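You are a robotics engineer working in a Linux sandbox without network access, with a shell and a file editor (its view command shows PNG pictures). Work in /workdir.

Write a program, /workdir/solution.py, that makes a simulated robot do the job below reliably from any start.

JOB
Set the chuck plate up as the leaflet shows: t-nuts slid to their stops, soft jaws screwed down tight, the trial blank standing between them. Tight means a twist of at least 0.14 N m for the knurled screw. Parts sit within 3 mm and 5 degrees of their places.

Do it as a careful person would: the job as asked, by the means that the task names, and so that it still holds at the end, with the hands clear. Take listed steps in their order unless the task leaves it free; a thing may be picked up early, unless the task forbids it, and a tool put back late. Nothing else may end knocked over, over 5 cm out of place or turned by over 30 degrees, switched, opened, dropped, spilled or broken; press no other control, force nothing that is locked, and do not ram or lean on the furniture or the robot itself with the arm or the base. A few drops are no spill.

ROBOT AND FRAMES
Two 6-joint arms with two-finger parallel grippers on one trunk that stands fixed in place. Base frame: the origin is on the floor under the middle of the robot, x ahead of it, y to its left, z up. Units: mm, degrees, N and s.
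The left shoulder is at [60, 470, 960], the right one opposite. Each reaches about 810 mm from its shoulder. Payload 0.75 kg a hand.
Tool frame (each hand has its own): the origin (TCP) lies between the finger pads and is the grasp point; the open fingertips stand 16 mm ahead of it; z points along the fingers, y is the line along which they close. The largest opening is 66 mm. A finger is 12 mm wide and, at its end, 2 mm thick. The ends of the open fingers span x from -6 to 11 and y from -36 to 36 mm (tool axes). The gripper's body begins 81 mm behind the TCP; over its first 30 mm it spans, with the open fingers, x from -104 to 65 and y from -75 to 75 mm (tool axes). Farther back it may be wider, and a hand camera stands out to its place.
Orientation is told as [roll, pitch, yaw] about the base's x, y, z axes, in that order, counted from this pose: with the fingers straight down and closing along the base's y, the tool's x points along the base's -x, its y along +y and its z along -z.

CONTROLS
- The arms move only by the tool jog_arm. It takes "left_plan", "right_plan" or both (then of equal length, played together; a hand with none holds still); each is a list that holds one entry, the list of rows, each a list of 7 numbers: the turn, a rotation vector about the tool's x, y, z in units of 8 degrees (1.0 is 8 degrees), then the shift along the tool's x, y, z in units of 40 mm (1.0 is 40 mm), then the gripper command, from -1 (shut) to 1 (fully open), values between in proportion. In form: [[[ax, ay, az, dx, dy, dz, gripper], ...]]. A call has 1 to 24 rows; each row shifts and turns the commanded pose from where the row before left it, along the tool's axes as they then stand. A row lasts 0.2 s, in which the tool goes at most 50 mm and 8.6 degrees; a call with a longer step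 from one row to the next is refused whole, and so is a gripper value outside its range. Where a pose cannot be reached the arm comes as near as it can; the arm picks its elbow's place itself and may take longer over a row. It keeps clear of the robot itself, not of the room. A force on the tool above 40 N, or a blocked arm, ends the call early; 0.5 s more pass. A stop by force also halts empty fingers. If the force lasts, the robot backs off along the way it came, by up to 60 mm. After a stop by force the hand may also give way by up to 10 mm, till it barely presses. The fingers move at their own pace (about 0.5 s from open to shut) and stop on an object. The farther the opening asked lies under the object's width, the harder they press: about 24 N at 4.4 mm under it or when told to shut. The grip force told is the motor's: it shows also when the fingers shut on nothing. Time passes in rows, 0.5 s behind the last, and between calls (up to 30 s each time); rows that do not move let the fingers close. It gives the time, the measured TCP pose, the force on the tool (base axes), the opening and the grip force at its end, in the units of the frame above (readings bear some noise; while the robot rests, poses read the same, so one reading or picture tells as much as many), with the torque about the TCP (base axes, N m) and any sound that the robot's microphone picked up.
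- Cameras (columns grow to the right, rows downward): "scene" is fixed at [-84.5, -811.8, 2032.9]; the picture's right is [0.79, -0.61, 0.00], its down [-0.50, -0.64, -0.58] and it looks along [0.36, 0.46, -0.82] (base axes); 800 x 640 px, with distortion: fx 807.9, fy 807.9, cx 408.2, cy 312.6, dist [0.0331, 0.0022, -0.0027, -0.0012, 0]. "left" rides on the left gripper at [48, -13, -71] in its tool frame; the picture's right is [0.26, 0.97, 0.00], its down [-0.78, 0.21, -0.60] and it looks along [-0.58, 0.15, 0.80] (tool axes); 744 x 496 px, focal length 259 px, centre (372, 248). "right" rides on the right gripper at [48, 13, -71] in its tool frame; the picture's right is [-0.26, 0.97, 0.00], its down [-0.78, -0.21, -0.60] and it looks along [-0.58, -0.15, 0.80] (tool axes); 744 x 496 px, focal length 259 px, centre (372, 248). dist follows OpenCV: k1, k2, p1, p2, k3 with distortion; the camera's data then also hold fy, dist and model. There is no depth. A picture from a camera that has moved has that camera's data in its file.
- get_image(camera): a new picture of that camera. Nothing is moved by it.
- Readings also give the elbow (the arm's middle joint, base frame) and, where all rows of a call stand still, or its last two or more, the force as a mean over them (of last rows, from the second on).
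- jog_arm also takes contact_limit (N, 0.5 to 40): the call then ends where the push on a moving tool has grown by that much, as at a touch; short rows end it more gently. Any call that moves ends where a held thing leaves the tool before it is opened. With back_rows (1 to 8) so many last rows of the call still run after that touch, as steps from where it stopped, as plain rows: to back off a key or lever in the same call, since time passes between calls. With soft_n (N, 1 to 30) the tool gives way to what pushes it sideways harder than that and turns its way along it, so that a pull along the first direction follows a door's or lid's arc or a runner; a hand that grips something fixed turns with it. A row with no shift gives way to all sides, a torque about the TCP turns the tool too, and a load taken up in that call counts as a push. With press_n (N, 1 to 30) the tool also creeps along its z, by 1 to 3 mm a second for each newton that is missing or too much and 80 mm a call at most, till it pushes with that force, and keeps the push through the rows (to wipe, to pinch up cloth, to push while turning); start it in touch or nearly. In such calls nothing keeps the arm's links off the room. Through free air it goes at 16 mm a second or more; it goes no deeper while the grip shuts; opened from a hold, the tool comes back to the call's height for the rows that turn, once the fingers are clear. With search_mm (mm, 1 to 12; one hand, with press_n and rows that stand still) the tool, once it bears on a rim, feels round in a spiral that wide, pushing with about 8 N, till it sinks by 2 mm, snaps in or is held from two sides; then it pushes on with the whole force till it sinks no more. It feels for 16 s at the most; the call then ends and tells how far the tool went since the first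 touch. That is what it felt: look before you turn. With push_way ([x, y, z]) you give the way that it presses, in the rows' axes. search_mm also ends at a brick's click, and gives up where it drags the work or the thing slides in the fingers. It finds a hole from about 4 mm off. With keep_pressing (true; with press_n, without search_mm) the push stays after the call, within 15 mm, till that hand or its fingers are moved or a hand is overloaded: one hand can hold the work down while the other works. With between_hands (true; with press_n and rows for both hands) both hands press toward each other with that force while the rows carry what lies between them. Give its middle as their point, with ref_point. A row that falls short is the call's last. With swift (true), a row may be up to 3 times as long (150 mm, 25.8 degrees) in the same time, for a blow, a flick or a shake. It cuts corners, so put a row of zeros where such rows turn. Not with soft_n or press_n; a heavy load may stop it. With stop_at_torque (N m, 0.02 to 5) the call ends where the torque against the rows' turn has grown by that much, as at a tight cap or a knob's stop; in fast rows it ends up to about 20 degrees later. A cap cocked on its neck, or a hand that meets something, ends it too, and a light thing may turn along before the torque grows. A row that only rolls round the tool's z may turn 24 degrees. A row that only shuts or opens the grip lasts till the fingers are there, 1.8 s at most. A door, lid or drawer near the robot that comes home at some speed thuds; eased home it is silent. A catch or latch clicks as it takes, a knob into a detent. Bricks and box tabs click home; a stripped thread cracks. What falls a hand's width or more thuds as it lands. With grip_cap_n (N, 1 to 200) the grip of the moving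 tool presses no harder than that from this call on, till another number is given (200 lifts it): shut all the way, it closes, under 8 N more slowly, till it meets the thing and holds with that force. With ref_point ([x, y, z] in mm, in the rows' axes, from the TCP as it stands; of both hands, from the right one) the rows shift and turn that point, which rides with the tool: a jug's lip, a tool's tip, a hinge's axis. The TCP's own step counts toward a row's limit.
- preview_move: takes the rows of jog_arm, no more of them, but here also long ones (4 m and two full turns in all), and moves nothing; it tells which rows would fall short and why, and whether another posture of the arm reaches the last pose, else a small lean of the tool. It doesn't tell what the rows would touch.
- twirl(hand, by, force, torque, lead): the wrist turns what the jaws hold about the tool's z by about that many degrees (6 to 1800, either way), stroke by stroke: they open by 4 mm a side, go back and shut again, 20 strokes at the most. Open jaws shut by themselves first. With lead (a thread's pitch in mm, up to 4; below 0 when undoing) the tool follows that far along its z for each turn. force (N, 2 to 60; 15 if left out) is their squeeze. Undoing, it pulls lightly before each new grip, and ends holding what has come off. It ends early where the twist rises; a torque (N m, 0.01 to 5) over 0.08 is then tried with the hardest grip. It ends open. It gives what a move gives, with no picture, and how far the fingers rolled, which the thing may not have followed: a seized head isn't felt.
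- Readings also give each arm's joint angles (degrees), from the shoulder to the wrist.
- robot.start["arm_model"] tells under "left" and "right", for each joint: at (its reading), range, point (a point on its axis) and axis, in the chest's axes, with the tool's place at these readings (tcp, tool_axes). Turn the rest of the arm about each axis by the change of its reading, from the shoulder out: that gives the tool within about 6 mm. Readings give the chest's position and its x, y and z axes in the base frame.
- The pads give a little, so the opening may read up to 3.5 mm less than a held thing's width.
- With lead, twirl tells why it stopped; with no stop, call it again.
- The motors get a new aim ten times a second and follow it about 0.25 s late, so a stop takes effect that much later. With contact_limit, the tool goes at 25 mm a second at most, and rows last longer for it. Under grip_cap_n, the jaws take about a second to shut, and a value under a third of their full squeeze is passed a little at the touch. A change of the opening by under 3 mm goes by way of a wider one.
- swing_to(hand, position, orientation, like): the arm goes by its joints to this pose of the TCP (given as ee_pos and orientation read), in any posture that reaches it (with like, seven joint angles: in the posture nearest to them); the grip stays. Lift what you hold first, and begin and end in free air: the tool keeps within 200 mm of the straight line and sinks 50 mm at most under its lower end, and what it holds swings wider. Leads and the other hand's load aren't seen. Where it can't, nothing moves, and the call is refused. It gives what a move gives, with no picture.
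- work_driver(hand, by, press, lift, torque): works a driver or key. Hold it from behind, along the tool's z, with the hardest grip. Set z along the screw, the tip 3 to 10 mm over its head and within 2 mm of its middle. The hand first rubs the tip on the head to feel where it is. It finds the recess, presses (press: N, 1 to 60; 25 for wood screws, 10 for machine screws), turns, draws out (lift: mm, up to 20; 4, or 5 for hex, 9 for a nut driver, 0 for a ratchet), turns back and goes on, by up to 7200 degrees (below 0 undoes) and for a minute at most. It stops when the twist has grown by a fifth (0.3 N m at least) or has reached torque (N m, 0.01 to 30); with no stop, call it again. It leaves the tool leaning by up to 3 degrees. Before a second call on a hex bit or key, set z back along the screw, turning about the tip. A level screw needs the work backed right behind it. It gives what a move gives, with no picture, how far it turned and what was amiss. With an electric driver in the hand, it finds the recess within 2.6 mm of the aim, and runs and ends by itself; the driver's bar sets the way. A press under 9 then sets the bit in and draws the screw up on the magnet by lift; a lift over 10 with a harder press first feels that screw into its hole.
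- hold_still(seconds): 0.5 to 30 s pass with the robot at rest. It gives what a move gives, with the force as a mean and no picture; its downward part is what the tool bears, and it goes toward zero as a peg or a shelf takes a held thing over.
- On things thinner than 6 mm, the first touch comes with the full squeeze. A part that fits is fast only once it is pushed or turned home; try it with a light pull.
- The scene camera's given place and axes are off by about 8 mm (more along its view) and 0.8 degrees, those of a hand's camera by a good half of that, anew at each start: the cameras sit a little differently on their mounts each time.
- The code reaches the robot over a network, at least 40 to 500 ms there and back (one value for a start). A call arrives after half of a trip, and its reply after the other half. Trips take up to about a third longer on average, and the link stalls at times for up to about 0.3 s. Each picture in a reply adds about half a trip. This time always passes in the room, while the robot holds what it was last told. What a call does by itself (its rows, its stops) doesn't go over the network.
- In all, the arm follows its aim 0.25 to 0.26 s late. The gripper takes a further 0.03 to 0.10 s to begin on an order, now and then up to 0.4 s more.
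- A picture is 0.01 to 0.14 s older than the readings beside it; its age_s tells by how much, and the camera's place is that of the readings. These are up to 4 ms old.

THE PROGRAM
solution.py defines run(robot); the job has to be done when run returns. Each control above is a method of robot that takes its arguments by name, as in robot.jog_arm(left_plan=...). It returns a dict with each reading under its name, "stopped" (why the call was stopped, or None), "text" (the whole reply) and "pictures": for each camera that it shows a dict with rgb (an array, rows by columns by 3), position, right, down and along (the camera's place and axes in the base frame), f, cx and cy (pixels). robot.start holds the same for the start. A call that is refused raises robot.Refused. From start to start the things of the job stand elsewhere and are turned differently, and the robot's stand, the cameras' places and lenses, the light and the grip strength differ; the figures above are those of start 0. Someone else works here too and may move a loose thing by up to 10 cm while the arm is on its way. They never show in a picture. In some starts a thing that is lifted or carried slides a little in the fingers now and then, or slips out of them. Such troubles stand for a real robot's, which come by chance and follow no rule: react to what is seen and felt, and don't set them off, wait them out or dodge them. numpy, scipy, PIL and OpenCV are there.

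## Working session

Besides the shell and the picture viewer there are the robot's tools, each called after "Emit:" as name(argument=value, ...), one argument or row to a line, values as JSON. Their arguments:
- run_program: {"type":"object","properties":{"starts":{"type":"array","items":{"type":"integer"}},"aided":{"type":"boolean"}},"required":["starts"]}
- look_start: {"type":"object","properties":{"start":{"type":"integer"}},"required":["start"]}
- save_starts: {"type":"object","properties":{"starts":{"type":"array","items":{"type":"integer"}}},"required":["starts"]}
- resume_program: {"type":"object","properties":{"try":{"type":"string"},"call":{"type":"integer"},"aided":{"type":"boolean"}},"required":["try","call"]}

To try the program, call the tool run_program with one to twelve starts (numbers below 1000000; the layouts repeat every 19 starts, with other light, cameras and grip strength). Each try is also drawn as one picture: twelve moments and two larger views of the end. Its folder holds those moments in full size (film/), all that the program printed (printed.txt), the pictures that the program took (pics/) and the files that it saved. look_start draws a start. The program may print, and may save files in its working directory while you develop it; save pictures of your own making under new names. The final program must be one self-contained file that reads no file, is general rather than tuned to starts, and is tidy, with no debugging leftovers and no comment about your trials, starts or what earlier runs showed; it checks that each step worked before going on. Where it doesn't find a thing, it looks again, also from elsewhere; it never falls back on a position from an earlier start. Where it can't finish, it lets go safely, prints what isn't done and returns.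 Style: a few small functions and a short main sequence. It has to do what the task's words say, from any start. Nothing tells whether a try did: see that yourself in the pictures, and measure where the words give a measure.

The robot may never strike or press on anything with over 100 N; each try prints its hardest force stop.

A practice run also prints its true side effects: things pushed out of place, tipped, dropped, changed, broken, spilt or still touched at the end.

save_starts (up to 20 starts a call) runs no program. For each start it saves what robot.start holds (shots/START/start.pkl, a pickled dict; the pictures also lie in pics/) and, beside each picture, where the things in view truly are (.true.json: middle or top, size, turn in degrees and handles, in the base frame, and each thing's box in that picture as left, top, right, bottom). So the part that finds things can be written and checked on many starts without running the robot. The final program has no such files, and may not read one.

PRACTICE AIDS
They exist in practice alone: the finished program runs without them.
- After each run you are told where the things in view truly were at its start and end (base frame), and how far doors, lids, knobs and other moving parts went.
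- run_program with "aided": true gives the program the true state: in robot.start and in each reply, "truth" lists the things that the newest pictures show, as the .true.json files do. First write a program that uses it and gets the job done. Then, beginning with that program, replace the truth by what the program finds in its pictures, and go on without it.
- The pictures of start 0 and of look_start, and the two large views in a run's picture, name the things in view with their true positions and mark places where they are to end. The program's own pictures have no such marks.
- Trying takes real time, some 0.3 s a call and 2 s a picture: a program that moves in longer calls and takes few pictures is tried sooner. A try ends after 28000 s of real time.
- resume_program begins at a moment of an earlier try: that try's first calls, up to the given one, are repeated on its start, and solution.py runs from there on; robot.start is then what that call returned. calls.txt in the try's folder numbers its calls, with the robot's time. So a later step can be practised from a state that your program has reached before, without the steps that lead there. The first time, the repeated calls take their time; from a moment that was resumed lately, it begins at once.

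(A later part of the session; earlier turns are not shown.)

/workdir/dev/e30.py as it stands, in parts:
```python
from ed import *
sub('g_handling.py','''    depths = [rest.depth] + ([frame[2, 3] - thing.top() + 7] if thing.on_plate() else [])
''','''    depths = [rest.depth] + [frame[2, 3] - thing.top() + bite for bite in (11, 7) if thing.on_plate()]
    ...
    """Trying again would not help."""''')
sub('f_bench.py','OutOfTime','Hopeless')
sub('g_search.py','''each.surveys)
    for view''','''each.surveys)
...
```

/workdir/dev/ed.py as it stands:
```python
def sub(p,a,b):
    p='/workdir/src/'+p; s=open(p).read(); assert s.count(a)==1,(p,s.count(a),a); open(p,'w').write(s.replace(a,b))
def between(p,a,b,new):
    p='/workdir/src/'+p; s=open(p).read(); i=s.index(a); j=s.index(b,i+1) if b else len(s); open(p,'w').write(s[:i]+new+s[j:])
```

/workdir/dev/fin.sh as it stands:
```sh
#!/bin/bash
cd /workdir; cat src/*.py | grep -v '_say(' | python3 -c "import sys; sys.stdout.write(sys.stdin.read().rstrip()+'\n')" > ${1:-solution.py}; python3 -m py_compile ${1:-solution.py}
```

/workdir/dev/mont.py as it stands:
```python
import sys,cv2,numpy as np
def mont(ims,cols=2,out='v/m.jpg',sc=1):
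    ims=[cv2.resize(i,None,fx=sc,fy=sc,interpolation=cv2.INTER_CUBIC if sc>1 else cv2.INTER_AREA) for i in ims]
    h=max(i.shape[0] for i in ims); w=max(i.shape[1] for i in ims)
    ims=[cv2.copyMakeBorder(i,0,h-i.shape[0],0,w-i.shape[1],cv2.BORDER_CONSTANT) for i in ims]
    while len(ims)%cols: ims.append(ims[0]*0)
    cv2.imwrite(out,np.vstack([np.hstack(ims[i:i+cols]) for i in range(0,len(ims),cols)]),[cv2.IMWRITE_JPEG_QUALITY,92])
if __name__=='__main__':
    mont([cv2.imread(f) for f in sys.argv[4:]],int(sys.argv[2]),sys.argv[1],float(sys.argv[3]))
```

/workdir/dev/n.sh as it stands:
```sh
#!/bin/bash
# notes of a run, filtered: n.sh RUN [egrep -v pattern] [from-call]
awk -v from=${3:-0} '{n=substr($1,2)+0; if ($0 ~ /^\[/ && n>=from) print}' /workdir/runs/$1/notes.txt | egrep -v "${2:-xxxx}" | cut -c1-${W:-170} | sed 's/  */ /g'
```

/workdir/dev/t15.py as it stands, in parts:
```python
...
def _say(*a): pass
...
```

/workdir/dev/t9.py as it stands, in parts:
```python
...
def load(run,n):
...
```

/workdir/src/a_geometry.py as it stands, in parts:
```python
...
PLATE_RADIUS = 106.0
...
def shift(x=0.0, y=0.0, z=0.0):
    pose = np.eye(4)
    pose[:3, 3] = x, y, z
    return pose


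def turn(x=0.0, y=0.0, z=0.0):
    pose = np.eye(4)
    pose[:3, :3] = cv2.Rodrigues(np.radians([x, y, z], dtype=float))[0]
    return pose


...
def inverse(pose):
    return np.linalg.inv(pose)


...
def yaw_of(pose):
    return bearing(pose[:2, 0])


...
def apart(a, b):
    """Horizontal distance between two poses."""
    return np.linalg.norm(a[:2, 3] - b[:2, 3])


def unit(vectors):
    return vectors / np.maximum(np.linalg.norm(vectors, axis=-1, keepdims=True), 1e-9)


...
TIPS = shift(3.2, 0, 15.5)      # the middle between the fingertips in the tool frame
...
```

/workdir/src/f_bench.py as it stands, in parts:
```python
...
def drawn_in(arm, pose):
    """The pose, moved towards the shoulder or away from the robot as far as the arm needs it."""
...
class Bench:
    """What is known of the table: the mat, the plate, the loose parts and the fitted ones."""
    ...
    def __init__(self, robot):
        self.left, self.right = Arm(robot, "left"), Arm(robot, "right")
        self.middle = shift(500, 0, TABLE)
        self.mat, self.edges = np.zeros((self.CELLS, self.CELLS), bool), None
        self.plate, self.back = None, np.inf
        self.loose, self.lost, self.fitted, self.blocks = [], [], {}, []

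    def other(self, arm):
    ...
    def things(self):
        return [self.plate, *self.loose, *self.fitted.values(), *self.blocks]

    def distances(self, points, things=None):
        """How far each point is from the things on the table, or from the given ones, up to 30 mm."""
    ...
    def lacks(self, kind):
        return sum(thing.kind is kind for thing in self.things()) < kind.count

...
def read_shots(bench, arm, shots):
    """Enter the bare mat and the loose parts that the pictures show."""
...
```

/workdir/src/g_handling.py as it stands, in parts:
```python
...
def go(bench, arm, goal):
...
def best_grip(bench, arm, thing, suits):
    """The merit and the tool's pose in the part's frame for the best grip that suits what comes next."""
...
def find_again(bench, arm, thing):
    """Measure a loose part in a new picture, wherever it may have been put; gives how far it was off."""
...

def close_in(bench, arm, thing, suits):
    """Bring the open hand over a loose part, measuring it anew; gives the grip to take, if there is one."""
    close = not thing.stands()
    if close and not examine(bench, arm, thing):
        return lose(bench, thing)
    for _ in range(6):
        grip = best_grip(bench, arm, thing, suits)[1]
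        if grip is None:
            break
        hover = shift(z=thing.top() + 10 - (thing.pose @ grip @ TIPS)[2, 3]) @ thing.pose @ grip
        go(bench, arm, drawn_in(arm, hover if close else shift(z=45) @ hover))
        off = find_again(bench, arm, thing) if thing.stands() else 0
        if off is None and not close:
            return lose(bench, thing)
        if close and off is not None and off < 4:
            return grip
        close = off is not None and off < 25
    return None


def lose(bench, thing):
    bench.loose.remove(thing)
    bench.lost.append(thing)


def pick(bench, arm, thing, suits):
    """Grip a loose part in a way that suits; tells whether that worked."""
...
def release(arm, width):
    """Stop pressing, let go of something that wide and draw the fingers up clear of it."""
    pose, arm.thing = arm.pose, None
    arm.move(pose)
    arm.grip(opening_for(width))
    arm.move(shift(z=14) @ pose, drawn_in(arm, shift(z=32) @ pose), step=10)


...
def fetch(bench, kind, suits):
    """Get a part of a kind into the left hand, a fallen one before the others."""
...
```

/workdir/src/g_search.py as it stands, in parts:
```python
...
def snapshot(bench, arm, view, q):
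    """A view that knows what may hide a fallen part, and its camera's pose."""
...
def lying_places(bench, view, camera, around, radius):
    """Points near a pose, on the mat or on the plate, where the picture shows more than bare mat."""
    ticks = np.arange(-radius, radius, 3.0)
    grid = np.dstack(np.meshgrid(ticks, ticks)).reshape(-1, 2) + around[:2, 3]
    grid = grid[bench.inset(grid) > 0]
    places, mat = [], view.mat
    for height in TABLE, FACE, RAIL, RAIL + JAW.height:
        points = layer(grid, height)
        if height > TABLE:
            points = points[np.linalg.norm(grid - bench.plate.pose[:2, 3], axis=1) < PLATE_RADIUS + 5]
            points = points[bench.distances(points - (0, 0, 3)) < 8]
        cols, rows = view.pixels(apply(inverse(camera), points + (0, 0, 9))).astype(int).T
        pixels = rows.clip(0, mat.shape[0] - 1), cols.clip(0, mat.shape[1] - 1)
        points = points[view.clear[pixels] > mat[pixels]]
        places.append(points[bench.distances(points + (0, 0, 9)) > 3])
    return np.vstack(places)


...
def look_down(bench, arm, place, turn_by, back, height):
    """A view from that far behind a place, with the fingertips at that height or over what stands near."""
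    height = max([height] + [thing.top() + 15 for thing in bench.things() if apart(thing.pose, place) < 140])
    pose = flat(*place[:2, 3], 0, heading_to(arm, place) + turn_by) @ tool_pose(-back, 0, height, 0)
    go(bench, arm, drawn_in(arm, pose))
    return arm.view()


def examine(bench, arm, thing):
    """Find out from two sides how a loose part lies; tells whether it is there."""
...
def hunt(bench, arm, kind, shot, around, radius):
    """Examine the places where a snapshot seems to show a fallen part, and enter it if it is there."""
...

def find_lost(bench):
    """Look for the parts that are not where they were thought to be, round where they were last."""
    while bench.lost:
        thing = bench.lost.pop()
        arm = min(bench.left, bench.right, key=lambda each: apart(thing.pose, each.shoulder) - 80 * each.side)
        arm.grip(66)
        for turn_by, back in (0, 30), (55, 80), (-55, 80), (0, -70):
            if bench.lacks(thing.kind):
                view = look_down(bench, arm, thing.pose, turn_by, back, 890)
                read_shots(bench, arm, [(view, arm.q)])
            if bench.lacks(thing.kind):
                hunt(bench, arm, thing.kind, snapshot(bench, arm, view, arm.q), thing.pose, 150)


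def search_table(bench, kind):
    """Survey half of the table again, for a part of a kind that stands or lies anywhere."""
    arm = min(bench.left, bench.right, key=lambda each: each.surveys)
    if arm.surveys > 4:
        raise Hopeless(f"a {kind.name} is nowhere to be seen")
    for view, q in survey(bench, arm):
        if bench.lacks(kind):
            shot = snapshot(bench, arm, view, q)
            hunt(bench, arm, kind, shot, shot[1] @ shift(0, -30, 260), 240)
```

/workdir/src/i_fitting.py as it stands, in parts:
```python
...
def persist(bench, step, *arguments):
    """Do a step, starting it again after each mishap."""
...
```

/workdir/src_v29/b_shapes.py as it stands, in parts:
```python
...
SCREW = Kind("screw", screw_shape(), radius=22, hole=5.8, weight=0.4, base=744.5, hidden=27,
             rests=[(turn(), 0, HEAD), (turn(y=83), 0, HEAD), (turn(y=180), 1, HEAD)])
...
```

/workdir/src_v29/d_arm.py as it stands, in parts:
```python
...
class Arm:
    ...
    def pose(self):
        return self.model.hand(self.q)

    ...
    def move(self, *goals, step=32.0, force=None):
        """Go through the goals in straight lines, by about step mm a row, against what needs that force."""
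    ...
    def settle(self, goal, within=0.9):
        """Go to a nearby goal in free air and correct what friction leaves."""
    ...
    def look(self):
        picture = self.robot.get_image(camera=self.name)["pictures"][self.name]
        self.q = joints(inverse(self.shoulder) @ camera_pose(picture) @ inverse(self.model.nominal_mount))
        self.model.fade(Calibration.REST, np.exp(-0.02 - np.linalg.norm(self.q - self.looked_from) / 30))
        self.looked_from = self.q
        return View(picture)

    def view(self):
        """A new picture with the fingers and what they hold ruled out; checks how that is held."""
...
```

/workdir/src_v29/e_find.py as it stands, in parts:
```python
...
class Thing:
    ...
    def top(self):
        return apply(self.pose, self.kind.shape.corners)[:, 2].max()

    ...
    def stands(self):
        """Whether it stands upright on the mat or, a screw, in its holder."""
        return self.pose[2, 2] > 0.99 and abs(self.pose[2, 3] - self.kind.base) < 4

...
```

View /workdir/runs/029_start118/film.png

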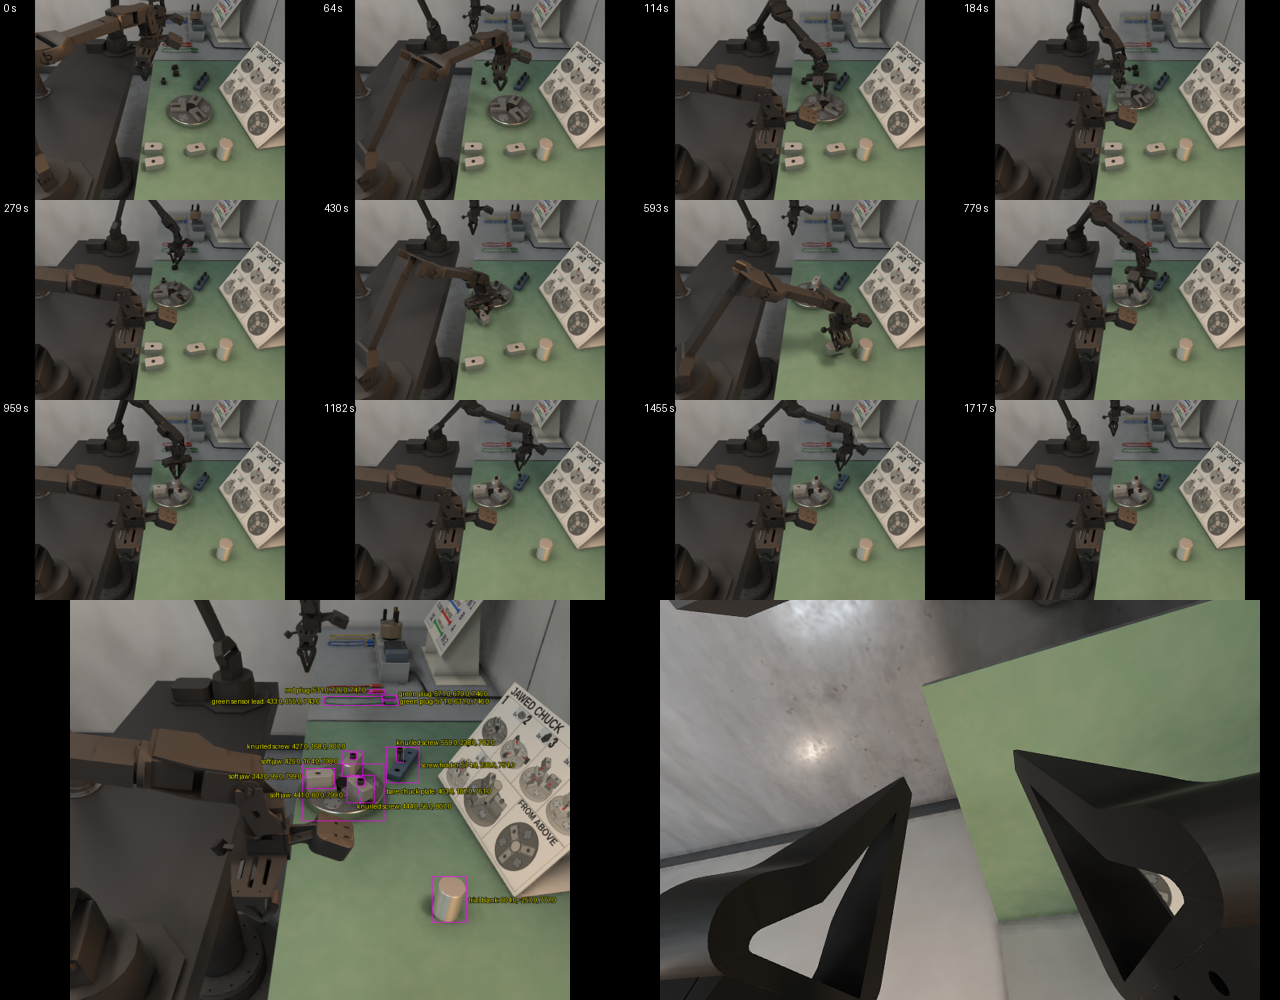

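```bash
cd /workdir/runs/029_start118; ls pics | grep png | sed 's/_.*//' | sort -n | awk '$1>640 && $1<800' | tr '\n' ' '; echo; awk '$1>=660 && $1<=760' calls.txt | tr '\n' ';' | sed 's/ s / /g; s/jog_arm/j/g; s/get_image/PIC/g'; cat pics/998_left.json | head -30
```

```text
660 663 665 678 681 683 696 792 795 797 
660 922.5 j;661 925.9 j;662 926.9 j;663 928.1 j;664 929.1 j;665 934.3 j;666 935.9 j;667 937.1 j;668 940.4 j;669 941.6 j;670 942.8 j;671 943.8 j;672 949.0 j;673 950.1 j;674 951.3 j;675 954.7 j;676 955.7 j;677 956.7 j;678 957.7 j;679 958.8 j;680 959.8 j;681 964.8 j;682 966.0 j;683 966.8 swing_to;684 967.9 j;685 969.1 j;686 970.1 j;687 971.1 j;688 972.1 j;689 973.3 j;690 975.2 j;691 976.5 j;692 977.4 j;693 978.6 j;694 979.6 j;695 980.6 j;696 981.6 j;697 982.6 j;698 983.6 j;699 984.6 j;700 985.6 j;701 986.6 j;702 987.8 j;703 989.0 j;704 990.1 j;705 991.1 j;706 992.1 j;707 993.5 j;708 994.7 j;709 995.7 j;710 996.6 j;711 997.6 j;712 998.6 j;713 999.6 j;714 1000.6 j;715 1001.5 j;716 1002.5 j;717 1003.5 j;718 1004.7 j;719 1005.9 j;720 1007.0 j;721 1008.0 j;722 1009.0 j;723 1010.4 j;724 1011.6 j;725 1012.6 j;726 1013.6 j;727 1014.7 j;728 1015.6 j;729 1016.6 j;730 1017.6 j;731 1018.7 j;732 1019.7 j;733 1021.5 j;734 1023.1 j;735 1025.3 j;736 1025.4 PIC;737 1027.5 j;738 1031.1 j;739 1031.2 PIC;740 1033.4 j;741 1033.4 PIC;742 1034.9 j;743 1036.0 j;744 1036.9 j;745 1038.1 j;746 1039.1 j;747 1040.1 j;748 1041.1 j;749 1042.1 j;750 1043.1 j;751 1044.2 j;752 1044.3 PIC;753 1046.9 j;754 1049.2 j;755 1050.2 j;756 1051.3 j;757 1052.7 j;758 1053.5 swing_to;759 1055.7 j;760 1055.8 PIC;{"position": [520.2, 244.8, 928.5], "right": [0.2395, 0.9703, 0.0345], "down": [0.7841, -0.2143, 0.5825], "along": [0.5726, -0.1124, -0.8121], "f": 259.3, "cx": 372.0, "cy": 248.0, "age_s": 0.107}
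```

```bash
cd /workdir/runs/029_start118; ls pics | grep png | sed 's/_.*//' | sort -n | awk '$1>690 && $1<880' | tr '\n' ' '; cd /workdir/dev; python3 - <<'E'
import glob,cv2,numpy as np,json
from mont import mont
fs=sorted(glob.glob('/workdir/runs/029_start118/pics/*.png'),key=lambda f:int(f.split('/')[-1].split('_')[0]))
fs=[f for f in fs if int(f.split('/')[-1].split('_')[0])>790][:16]
ims=[]
for f in fs:
    im=cv2.imread(f); im=(255*(im/255.)**.7).astype(np.uint8); im=cv2.resize(im[:330,130:630],None,fx=.85,fy=.85); cv2.putText(im,f.split('/')[-1][:4]+str(json.load(open(f[:-3]+'json'))['position']),(4,18),0,.5,(0,255,255),2); ims.append(im)
mont(ims,4,'/workdir/v/m.jpg')
E
```

```text
696 792 795 797 808 816 819 821 825 827 829 831 833 835 837 839 841 843 845 847 849 851 853 855 857 859 861 863 867 869 872 874 876 878 
```

View /workdir/v/m.jpg

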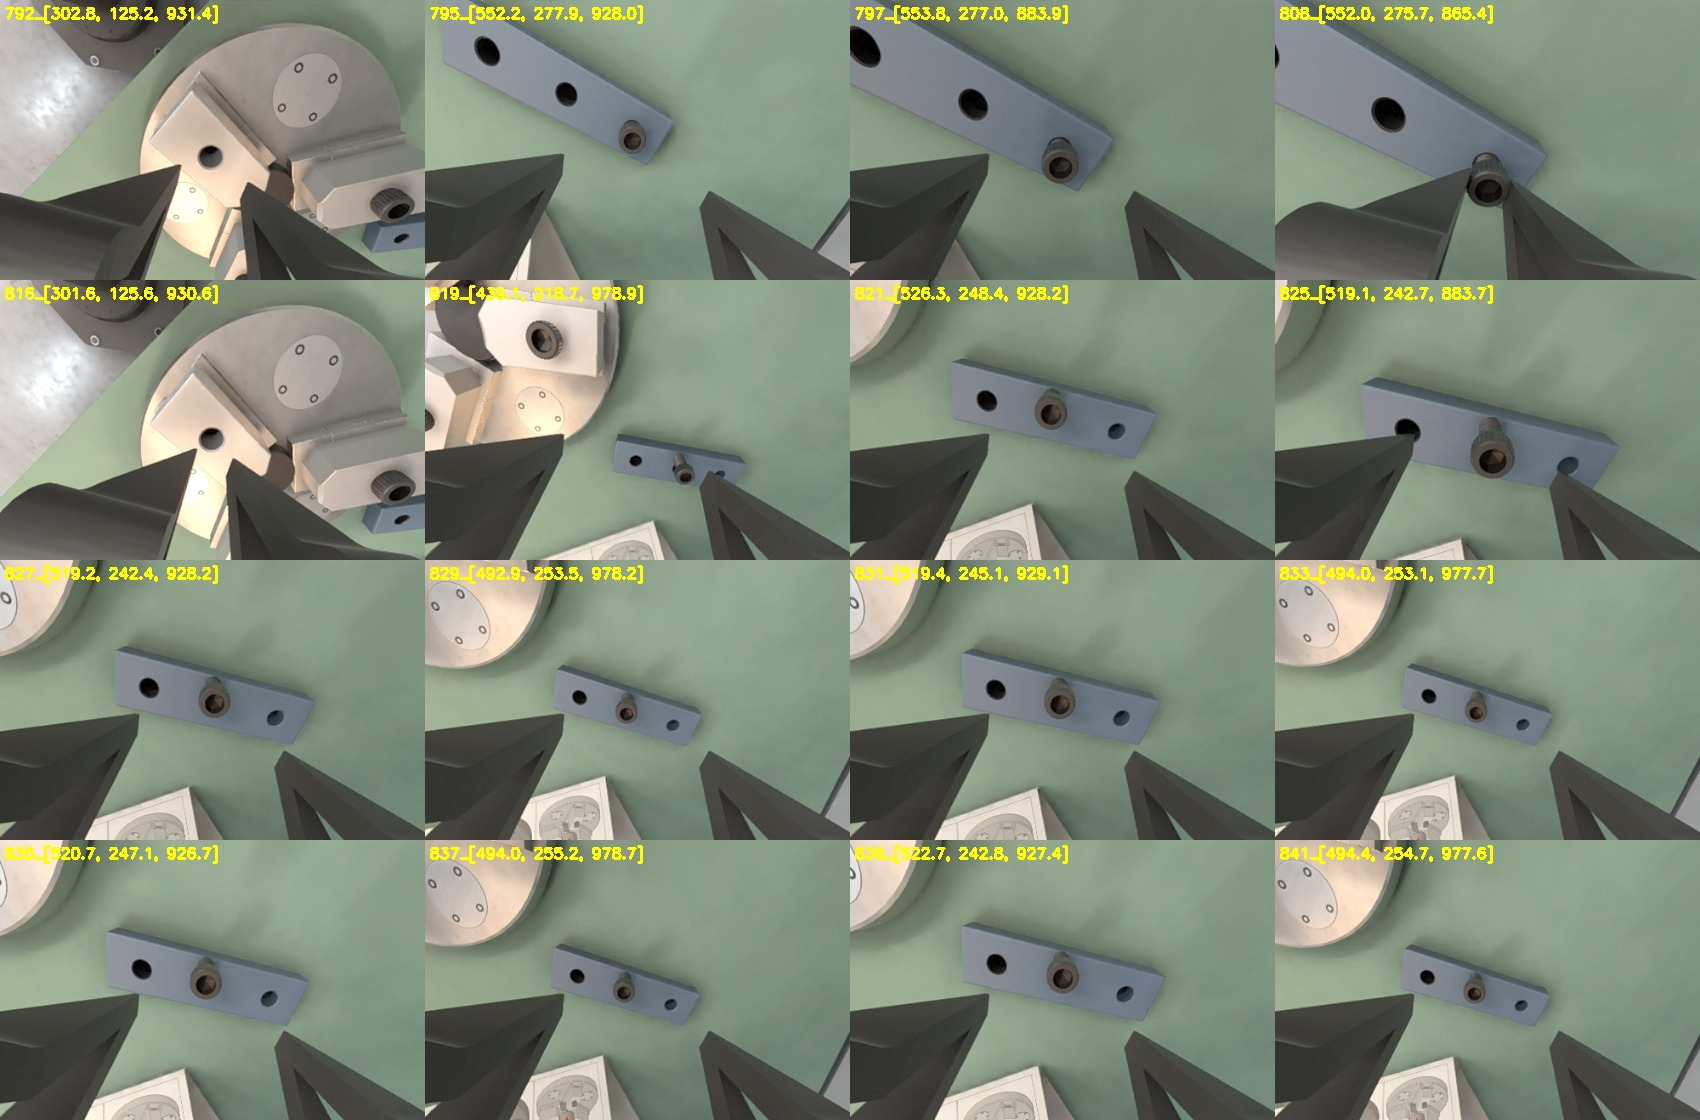

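```bash
cd /workdir/dev; cat > e31.py <<'E'
from ed import *
sub('g_search.py','''            points = points[np.linalg.norm(grid - bench.plate.pose[:2, 3], axis=1) < PLATE_RADIUS + 5]
            points = points[bench.distances(points - (0, 0, 3)) < 8]
''','''            points = points[bench.distances(points - (0, 0, 3), supports) < 8]
''')
sub('g_search.py','''    places, mat = [], view.mat
''','''    places, mat, supports = [], view.mat, [thing for thing in bench.things() if thing not in bench.loose]
''')
sub('g_search.py','on the mat or on the plate, where','on the mat, the plate or the holder, where')
between('g_handling.py','def close_in(','def lose(','''def close_in(bench, arm, thing, suits):
    """Bring the open hand over a loose part, measuring it anew; gives the grip to take, if there is one."""
    close = examined = not thing.stands()
    if examined and not examine(bench, arm, thing):
        return lose(bench, thing)
    for _ in range(6):
        grip = best_grip(bench, arm, thing, suits)[1]
        if grip is None:
            break
        hover = shift(z=thing.top() + 10 - (thing.pose @ grip @ TIPS)[2, 3]) @ thing.pose @ grip
        go(bench, arm, drawn_in(arm, hover if close else shift(z=45) @ hover))
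        off = find_again(bench, arm, thing) if thing.stands() else 0
        if off is None:
            if examined or not examine(bench, arm, thing):
                return lose(bench, thing)
            close = examined = True
        elif close and off < 4:
            return grip
        else:
            close = off < 25
    return None


''')
E
python3 e31.py; cat > drop4.py <<'E'

# ======== practice: a screw left on the holder's top ========
def run(robot):
    bench=Bench(robot); arm=bench.left
    persist(bench,take_stock)
    screws=sorted([t for t in bench.loose if t.kind is SCREW],key=lambda t:apart(t.pose,arm.shoulder))
    a,b=screws[0].pose.copy(),screws[1].pose.copy()
    for share,lying in (.45,False),(.3,True):
        up=lambda g: g[2,2]<-.95
        if not arm.thing: fetch(bench,SCREW,up)
        t=arm.thing; way=unit((b-a)[:3,3]); c=a[:3,3]+share*(b-a)[:3,3]
        goal=shift(c[0],c[1],762.5)@turn(z=yaw_of(arm.pose@arm.hold))@inverse(arm.hold)
        go(bench,arm,shift(z=20)@goal); arm.settle(shift(z=6)@goal); arm.move(shift(z=-2)@goal,step=2)
        t.pose=arm.pose@arm.hold; release(arm,arm.width); bench.lost.append(t); _say('LEFT ON HOLDER',t.pose[:3,3])
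        find_lost(bench); _say('loose',[(x.pose[:3,3].round(),x.stands()) for x in bench.loose if x.kind is SCREW])
        th=min([x for x in bench.loose if x.kind is SCREW],key=lambda x:apart(x.pose,t.pose))
        for _ in range(3):
            ok=pick(bench,arm,th,any_grip); _say('PICK',ok,th.pose[:3,3],th.pose[2,:3])
            if ok: break
            find_lost(bench); th=min([x for x in bench.loose if x.kind is SCREW],key=lambda x:apart(x.pose,t.pose))
        go(bench,arm,shift(z=30)@arm.pose); arm.view()
        _say('HELD',(arm.pose@arm.hold@shift(z=20.5))[:3,3],[x['centre'] for x in _R.truth if 'knurled' in x['name']])
E
./mk.sh dev/drop4.py
```

```text
(no output)
```

Emit:
run_program(
  starts=[118,3],
  aided=true,
)

```text
start 118: the program ran to its end; ended at 172 s after 116 calls; force stops 0; side effects: cj screw2 is still touched; picture: runs/030_start118/film.png
truly, at the start (base frame, mm): bare chuck plate middle [492.0, -9.0, 761.0], turned -59.0 degrees; t-nut middle [422.0, 395.0, 754.0], turned 28.0 degrees; soft jaw middle [496.0, -246.0, 757.0], turned 13.0 degrees; t-nut middle [429.0, 321.0, 754.0], turned -5.0 degrees; soft jaw middle [333.0, -244.0, 757.0], turned -178.0 degrees; t-nut middle [357.0, 239.0, 754.0], turned -84.0 degrees; soft jaw middle [342.0, -312.0, 757.0], turned -168.0 degrees; trial blank middle [604.0, -257.0, 777.0], turned -19.0 degrees; knurled screw middle [597.0, 281.0, 765.0], turned -117.0 degrees; knurled screw middle [574.0, 236.0, 765.0], turned -117.0 degrees; knurled screw middle [551.0, 192.0, 765.0], turned -117.0 degrees; screw holder middle [574.0, 236.0, 751.0], turned -117.0 degrees
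truly, at the end (base frame, mm): bare chuck plate middle [492.0, -9.0, 761.0], turned -59.0 degrees; t-nut middle [422.0, 395.0, 754.0], turned 28.0 degrees; soft jaw middle [496.0, -246.0, 757.0], turned 13.0 degrees; t-nut middle [429.0, 321.0, 754.0], turned -5.0 degrees; soft jaw middle [333.0, -244.0, 757.0], turned -178.0 degrees; t-nut middle [357.0, 239.0, 754.0], turned -84.0 degrees; soft jaw middle [342.0, -312.0, 757.0], turned -168.0 degrees; trial blank middle [604.0, -257.0, 777.0], turned -19.0 degrees; knurled screw middle [597.0, 281.0, 765.0], turned -117.0 degrees; knurled screw middle [574.0, 236.0, 765.0], turned -117.0 degrees; knurled screw middle [560.0, 206.0, 813.0], turned -117.0 degrees; screw holder middle [574.0, 236.0, 751.0], turned -117.0 degrees; leaflet middle [799.0, 1.0, 873.0], turned -79.0 degrees; green plug middle [571.0, 631.0, 746.0], turned -90.0 degrees

start 3: the program ran to its end; ended at 284 s after 165 calls; force stops 0; side effects: cj screw1 is still touched; picture: runs/030_start3/film.png
truly, at the start (base frame, mm): bare chuck plate middle [447.0, 160.0, 761.0], turned -17.0 degrees; t-nut middle [341.0, 447.0, 754.0], turned -48.0 degrees; soft jaw middle [395.0, -26.0, 757.0], turned 157.0 degrees; t-nut middle [346.0, 385.0, 754.0], turned -30.0 degrees; soft jaw middle [401.0, -152.0, 757.0], turned -154.0 degrees; t-nut middle [406.0, 391.0, 754.0], turned -9.0 degrees; soft jaw middle [337.0, -276.0, 757.0], turned 145.0 degrees; trial blank middle [506.0, -34.0, 777.0], turned 77.0 degrees; knurled screw middle [491.0, 450.0, 765.0], turned -90.0 degrees; knurled screw middle [491.0, 400.0, 765.0], turned -90.0 degrees; knurled screw middle [492.0, 350.0, 765.0], turned -90.0 degrees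; screw holder middle [491.0, 400.0, 751.0], turned -90.0 degrees; leaflet middle [753.0, 219.0, 873.0], turned -76.0 degrees
truly, at the end (base frame, mm): bare chuck plate middle [447.0, 160.0, 761.0], turned -17.0 degrees; t-nut middle [341.0, 447.0, 754.0], turned -48.0 degrees; soft jaw middle [395.0, -26.0, 757.0], turned 157.0 degrees; soft jaw middle [401.0, -152.0, 757.0], turned -154.0 degrees; soft jaw middle [337.0, -276.0, 757.0], turned 145.0 degrees; trial blank middle [506.0, -34.0, 777.0], turned 77.0 degrees; knurled screw middle [491.0, 450.0, 765.0], turned -90.0 degrees; knurled screw middle [493.0, 435.0, 814.0], turned -90.0 degrees; knurled screw middle [638.0, 473.0, 748.0], turned -164.0 degrees; screw holder middle [491.0, 400.0, 751.0], turned -90.0 degrees; green plug middle [521.0, 731.0, 746.0], turned -90.0 degrees; leaflet middle [753.0, 219.0, 873.0], turned -76.0 degrees; green sensor lead middle [383.0, 755.0, 743.0]; green plug middle [521.0, 779.0, 746.0], turned -90.0 degrees; red plug middle [481.0, 826.0, 747.0], turned -90.0 degrees
```

View /workdir/runs/029_start120/film.png

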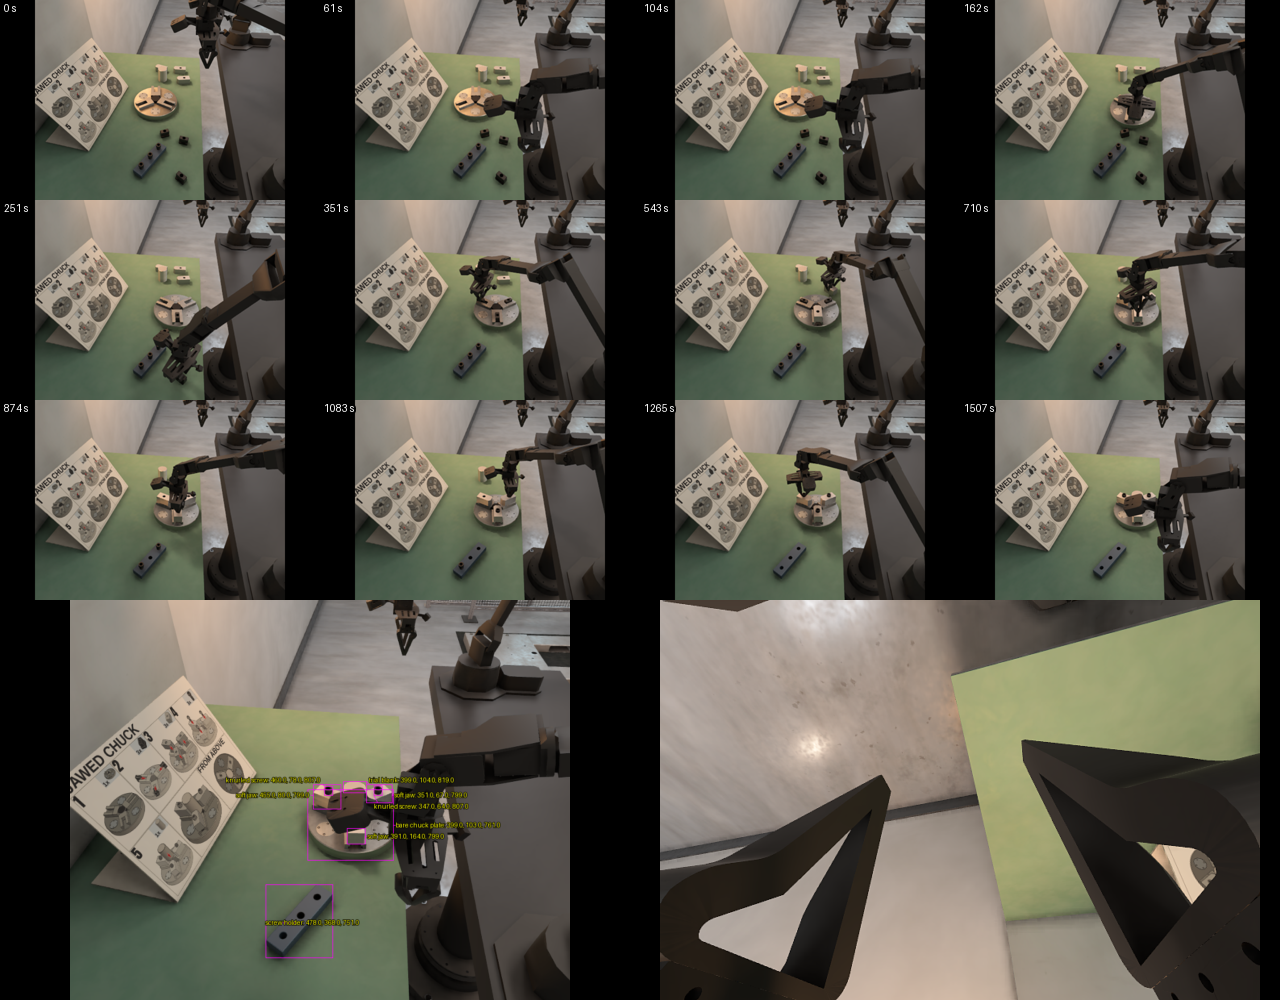

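```bash
cd /workdir/dev; for r in 030_start118 030_start3; do W=230 ./n.sh $r 'feed|hold |nudge|track|pull ' 52; echo; done; ls ../runs/029_start120/pics | grep png | sed 's/_.*//' | sort -n | tr '\n' ' '
```

```text
[53 88s] found screw [554.83 185.27 744.5 ] 1.5 off 1.0 1.5
[55 90s] found screw [554.27 185.73 744.5 ] 1.8 off 0.7 0.2
[59 94s] at grip [-0.19 0.04 1. -0.18 0.12 0.1 ]
[60 96s] gap 17.5 19
[69 108s] LEFT ON HOLDER [567.11 205.63 761.61]
[72 111s] loose [(array([602., 274., 744.]), np.True_), (array([578., 231., 744.]), np.True_), (array([572., 205., 744.]), np.True_)]
[78 119s] EXAMINE screw [('0.92', array([566., 207., 783.]), array([ 0., -0., 1.]))] [([574.0, 236.0, 765.0], 0), ([564.0, 213.0, 782.0], 0)]
[85 130s] at grip [-0.74 -0.34 -0.15 0.04 -0.24 0.04]
[86 132s] gap 17.1 19
[86 132s] PICK True [565.81 206.64 762.55] [ 0. -0.01 1. ]
[89 135s] HELD [566.05 207.3 812.79] [[597.0, 281.0, 765.0], [574.0, 236.0, 765.0], [564.0, 214.0, 812.0]]
[98 147s] LEFT ON HOLDER [561.42 200.1 762.41]
[101 150s] loose [(array([602., 274., 744.]), np.True_), (array([578., 231., 744.]), np.True_), (array([568., 198., 744.]), np.True_)]
[107 158s] EXAMINE screw [('0.93', array([561., 200., 783.]), array([ 0., -0., 1.]))] [([574.0, 236.0, 765.0], 0), ([559.0, 206.0, 782.0], 0)]
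[112 167s] at grip [-0.12 0.7 -0.86 -0.23 0.08 0.01]
[113 168s] gap 17.1 19
[113 168s] PICK True [561.47 199.6 762.37] [ 0.01 -0.01 1. ]
[116 171s] HELD [562.26 199.9 813.64] [[597.0, 281.0, 765.0], [574.0, 236.0, 765.0], [560.0, 206.0, 813.0]]

[53 90s] found screw [488.9 345.91 744.5 ] 2.9 off 1.4 3.0
[55 91s] found screw [489.16 345.78 744.5 ] 2.6 off 0.3 -0.4
[59 96s] at grip [-0.69 -0.47 -0.45 -0.05 -0. -0.12]
[60 97s] gap 17.4 19
[70 110s] LEFT ON HOLDER [490.7 424.28 761.5 ]
[73 113s] loose [(array([490., 446., 744.]), np.True_), (array([490., 396., 744.]), np.True_), (array([496., 425., 744.]), np.True_)]
[79 122s] EXAMINE screw [] [([491.0, 450.0, 765.0], 0), ([491.0, 400.0, 765.0], 0), ([492.0, 429.0, 782.0], 0)]
[79 122s] PICK False [496.38 424.78 744.5 ] [0. 0. 1.]
[87 136s] EXAMINE screw [] [([491.0, 450.0, 765.0], 0), ([491.0, 400.0, 765.0], 0), ([492.0, 429.0, 782.0], 0)]
[87 136s] PICK False [495.93 424.67 744.5 ] [0. 0. 1.]
[95 150s] EXAMINE screw [] [([491.0, 450.0, 765.0], 0), ([491.0, 400.0, 765.0], 0), ([492.0, 429.0, 782.0], 0)]
[95 150s] PICK False [496.04 424.65 744.5 ] [0. 0. 1.]
[99 156s] HELD [464.91 429.21 903.94] [[491.0, 450.0, 765.0], [491.0, 400.0, 765.0], [492.0, 429.0, 782.0]]
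[101 159s] found screw [490.07 396.17 744.5 ] -0.8 off 0.3 -0.8
[104 165s] found screw [489.36 396.09 744.5 ] -5.5 off 0.7 -4.7
[107 169s] at grip [-0.33 0.71 -0.66 -0.16 -0.06 0.12]
[108 170s] gap 17.4 19
[117 183s] LEFT ON HOLDER [490.04 431.3 761.41]
[126 208s] loose [(array([490., 446., 744.]), np.True_), (array([496., 424., 744.]), np.True_)]
[132 219s] EXAMINE screw [] [([491.0, 450.0, 765.0], 0), ([492.0, 435.0, 782.0], 0)]
[132 219s] PICK False [496.36 424.34 744.5 ] [0. 0. 1.]
[134 224s] HUNT 0.90 [490.62 430.98 780.48] [ 0. -0.01 1. ]
[138 233s] EXAMINE screw [('0.86', array([490., 431., 783.]), array([ 0., -0., 1.]))] [([491.0, 450.0, 765.0], 0), ([492.0, 435.0, 782.0], 0)]
[142 244s] HUNT 0.73 [492.16 411.25 771.98] [-0.83 -0.1 0.55]
[146 253s] EXAMINE screw [] [([491.0, 450.0, 765.0], 0), ([492.0, 435.0, 782.0], 0)]
[152 266s] EXAMINE screw [('0.86', array([490., 431., 782.]), array([ 0., -0., 1.]))] [([491.0, 450.0, 765.0], 0), ([492.0, 435.0, 782.0], 0)]
[160 278s] at grip [ 0.05 0.66 0.58 -0.28 0.05 -0.12]
[161 279s] gap 17.4 19
[161 279s] PICK True [490.21 430.97 761.45] [ 0.01 -0. 1. ]
[165 284s] HELD [491.53 431.31 813.34] [[491.0, 450.0, 765.0], [493.0, 435.0, 814.0], [638.0, 473.0, 748.0]]

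000 000 000 006 009 011 014 016 019 021 024 026 029 032 034 038 040 043 045 048 051 053 056 058 061 063 067 122 124 127 135 138 142 158 162 164 174 179 182 206 209 212 218 221 225 245 247 252 254 264 268 279 281 283 295 300 303 317 319 324 326 333 336 347 349 351 363 366 368 378 381 386 388 400 405 415 418 421 429 433 435 447 449 452 454 464 469 471 481 570 573 575 580 588 591 594 596 602 605 607 617 707 710 712 717 726 729 731 733 741 744 746 762 865 867 874 878 888 890 892 894 899 902 904 919 
```

```bash
cd /workdir/dev; cat > e32.py <<'E'
from ed import *
between('g_search.py','def find_lost(','def search_table(','''def find_lost(bench):
    """Look for the parts that are not where they were thought to be, round where they were last.

    Where a part is missed time and again, the first looks do not take it for granted that it stands.
    """
    while bench.lost:
        thing = bench.lost.pop()
        misses = sum(apart(thing.pose, place) < 20 for place in bench.searched)
        bench.searched.append(thing.pose)
        arm = min(bench.left, bench.right, key=lambda each: apart(thing.pose, each.shoulder) - 80 * each.side)
        arm.grip(66)
        for looks, (turn_by, back) in enumerate(((0, 30), (55, 80), (-55, 80), (0, -70))):
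            if not bench.lacks(thing.kind):
                break
            view = look_down(bench, arm, thing.pose, turn_by, back, 890)
            if looks >= min(misses, 3):
                read_shots(bench, arm, [(view, arm.q)])
            if bench.lacks(thing.kind):
                hunt(bench, arm, thing.kind, snapshot(bench, arm, view, arm.q), thing.pose, 150)


''')
sub('f_bench.py','''        self.loose, self.lost, self.fitted, self.blocks = [], [], {}, []
''','''        self.loose, self.lost, self.searched, self.fitted, self.blocks = [], [], [], {}, []
''')
E
python3 e32.py; python3 - <<'E'
import glob,cv2,numpy as np,json
from mont import mont
ims=[]
for n in 575,580,588,596,602,605,712,717,729,733,741,744,874,878,894,899:
    f=f'/workdir/runs/029_start120/pics/{n}_left.png'
    im=cv2.imread(f); im=(255*(im/255.)**.7).astype(np.uint8); im=cv2.resize(im[90:290,230:520],None,fx=1.45,fy=1.45); cv2.putText(im,f.split('/')[-1][:4]+str(json.load(open(f[:-3]+'json'))['position']),(4,18),0,.5,(0,255,255),2); ims.append(im)
mont(ims,4,'/workdir/v/m.jpg')
E
```

```text
[ WARN:0@0.803] global loadsave.cpp:275 findDecoder imread_('/workdir/runs/029_start120/pics/874_left.png'): can't open/read file: check file path/integrity
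Traceback (most recent call last):
  File "<stdin>", line 6, in <module>
TypeError: unsupported operand type(s) for /: 'NoneType' and 'float'
```

View /workdir/v/m.jpg

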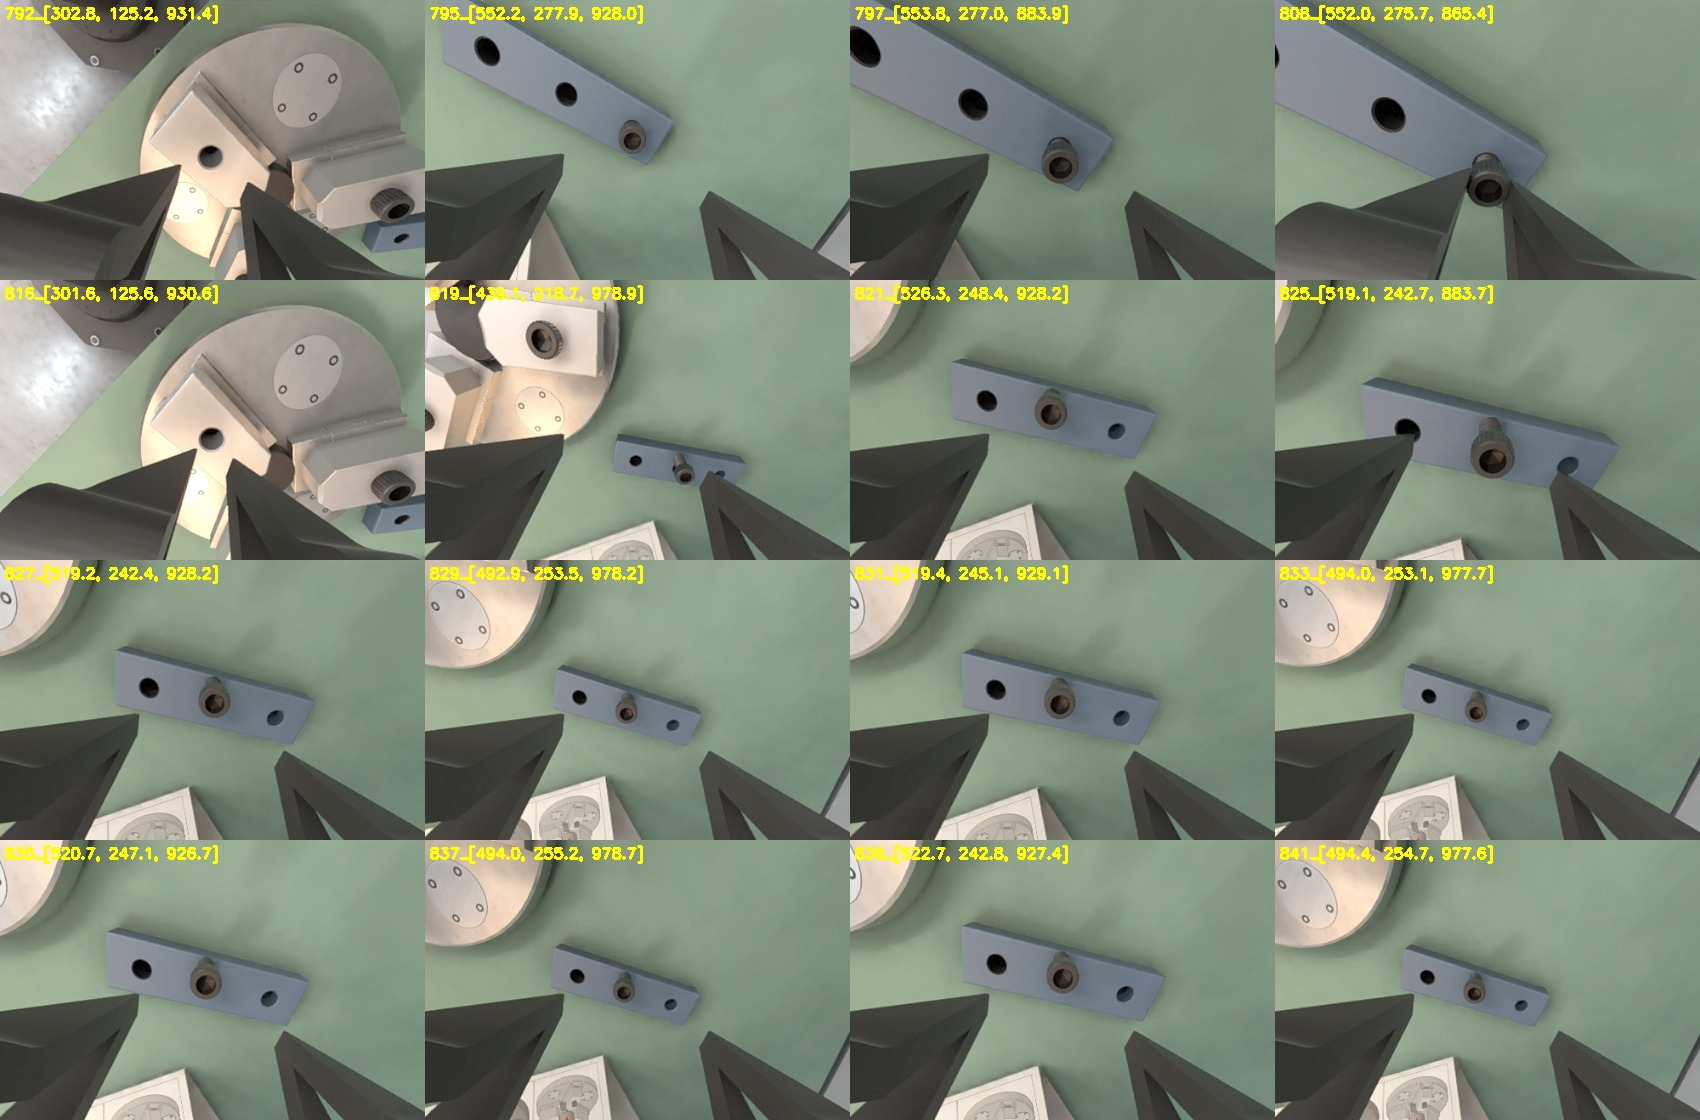

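```bash
cd /workdir/dev; ./fin.sh; cd /workdir; awk 'length>120' solution.py; grep -n "_R\b\|_say\|_tb" solution.py; python3 -c "import solution; print('ok')"; wc -l solution.py; diff <(cat dev/final_v29.py) solution.py
```

```text
ok
2082 solution.py
895c895
<         self.loose, self.lost, self.fitted, self.blocks = [], [], {}, []
---
>         self.loose, self.lost, self.searched, self.fitted, self.blocks = [], [], [], {}, []
1160,1161c1160,1161
<     close = not thing.stands()
<     if close and not examine(bench, arm, thing):
---
>     close = examined = not thing.stands()
>     if examined and not examine(bench, arm, thing):
1170,1172c1170,1174
<         if off is None and not close:
<             return lose(bench, thing)
<         if close and off is not None and off < 4:
---
>         if off is None:
>             if examined or not examine(bench, arm, thing):
>                 return lose(bench, thing)
>             close = examined = True
>         elif close and off < 4:
1174c1176,1177
<         close = off is not None and off < 25
---
>         else:
>             close = off < 25
1394c1397
<     """Points near a pose, on the mat or on the plate, where the picture shows more than bare mat."""
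---
>     """Points near a pose, on the mat, the plate or the holder, where the picture shows more than bare mat."""
1398c1401
<     places, mat = [], view.mat
---
>     places, mat, supports = [], view.mat, [thing for thing in bench.things() if thing not in bench.loose]
1402,1403c1405
<             points = points[np.linalg.norm(grid - bench.plate.pose[:2, 3], axis=1) < PLATE_RADIUS + 5]
<             points = points[bench.distances(points - (0, 0, 3)) < 8]
---
>             points = points[bench.distances(points - (0, 0, 3), supports) < 8]
1531c1533,1536
<     """Look for the parts that are not where they were thought to be, round where they were last."""
---
>     """Look for the parts that are not where they were thought to be, round where they were last.
> 
>     Where a part is missed time and again, the first looks do not take it for granted that it stands.
>     """
1533a1539,1540
>         misses = sum(apart(thing.pose, place) < 20 for place in bench.searched)
>         bench.searched.append(thing.pose)
1536,1538c1543,1547
<         for turn_by, back in (0, 30), (55, 80), (-55, 80), (0, -70):
<             if bench.lacks(thing.kind):
<                 view = look_down(bench, arm, thing.pose, turn_by, back, 890)
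---
>         for looks, (turn_by, back) in enumerate(((0, 30), (55, 80), (-55, 80), (0, -70))):
>             if not bench.lacks(thing.kind):
>                 break
>             view = look_down(bench, arm, thing.pose, turn_by, back, 890)
>             if looks >= min(misses, 3):
```

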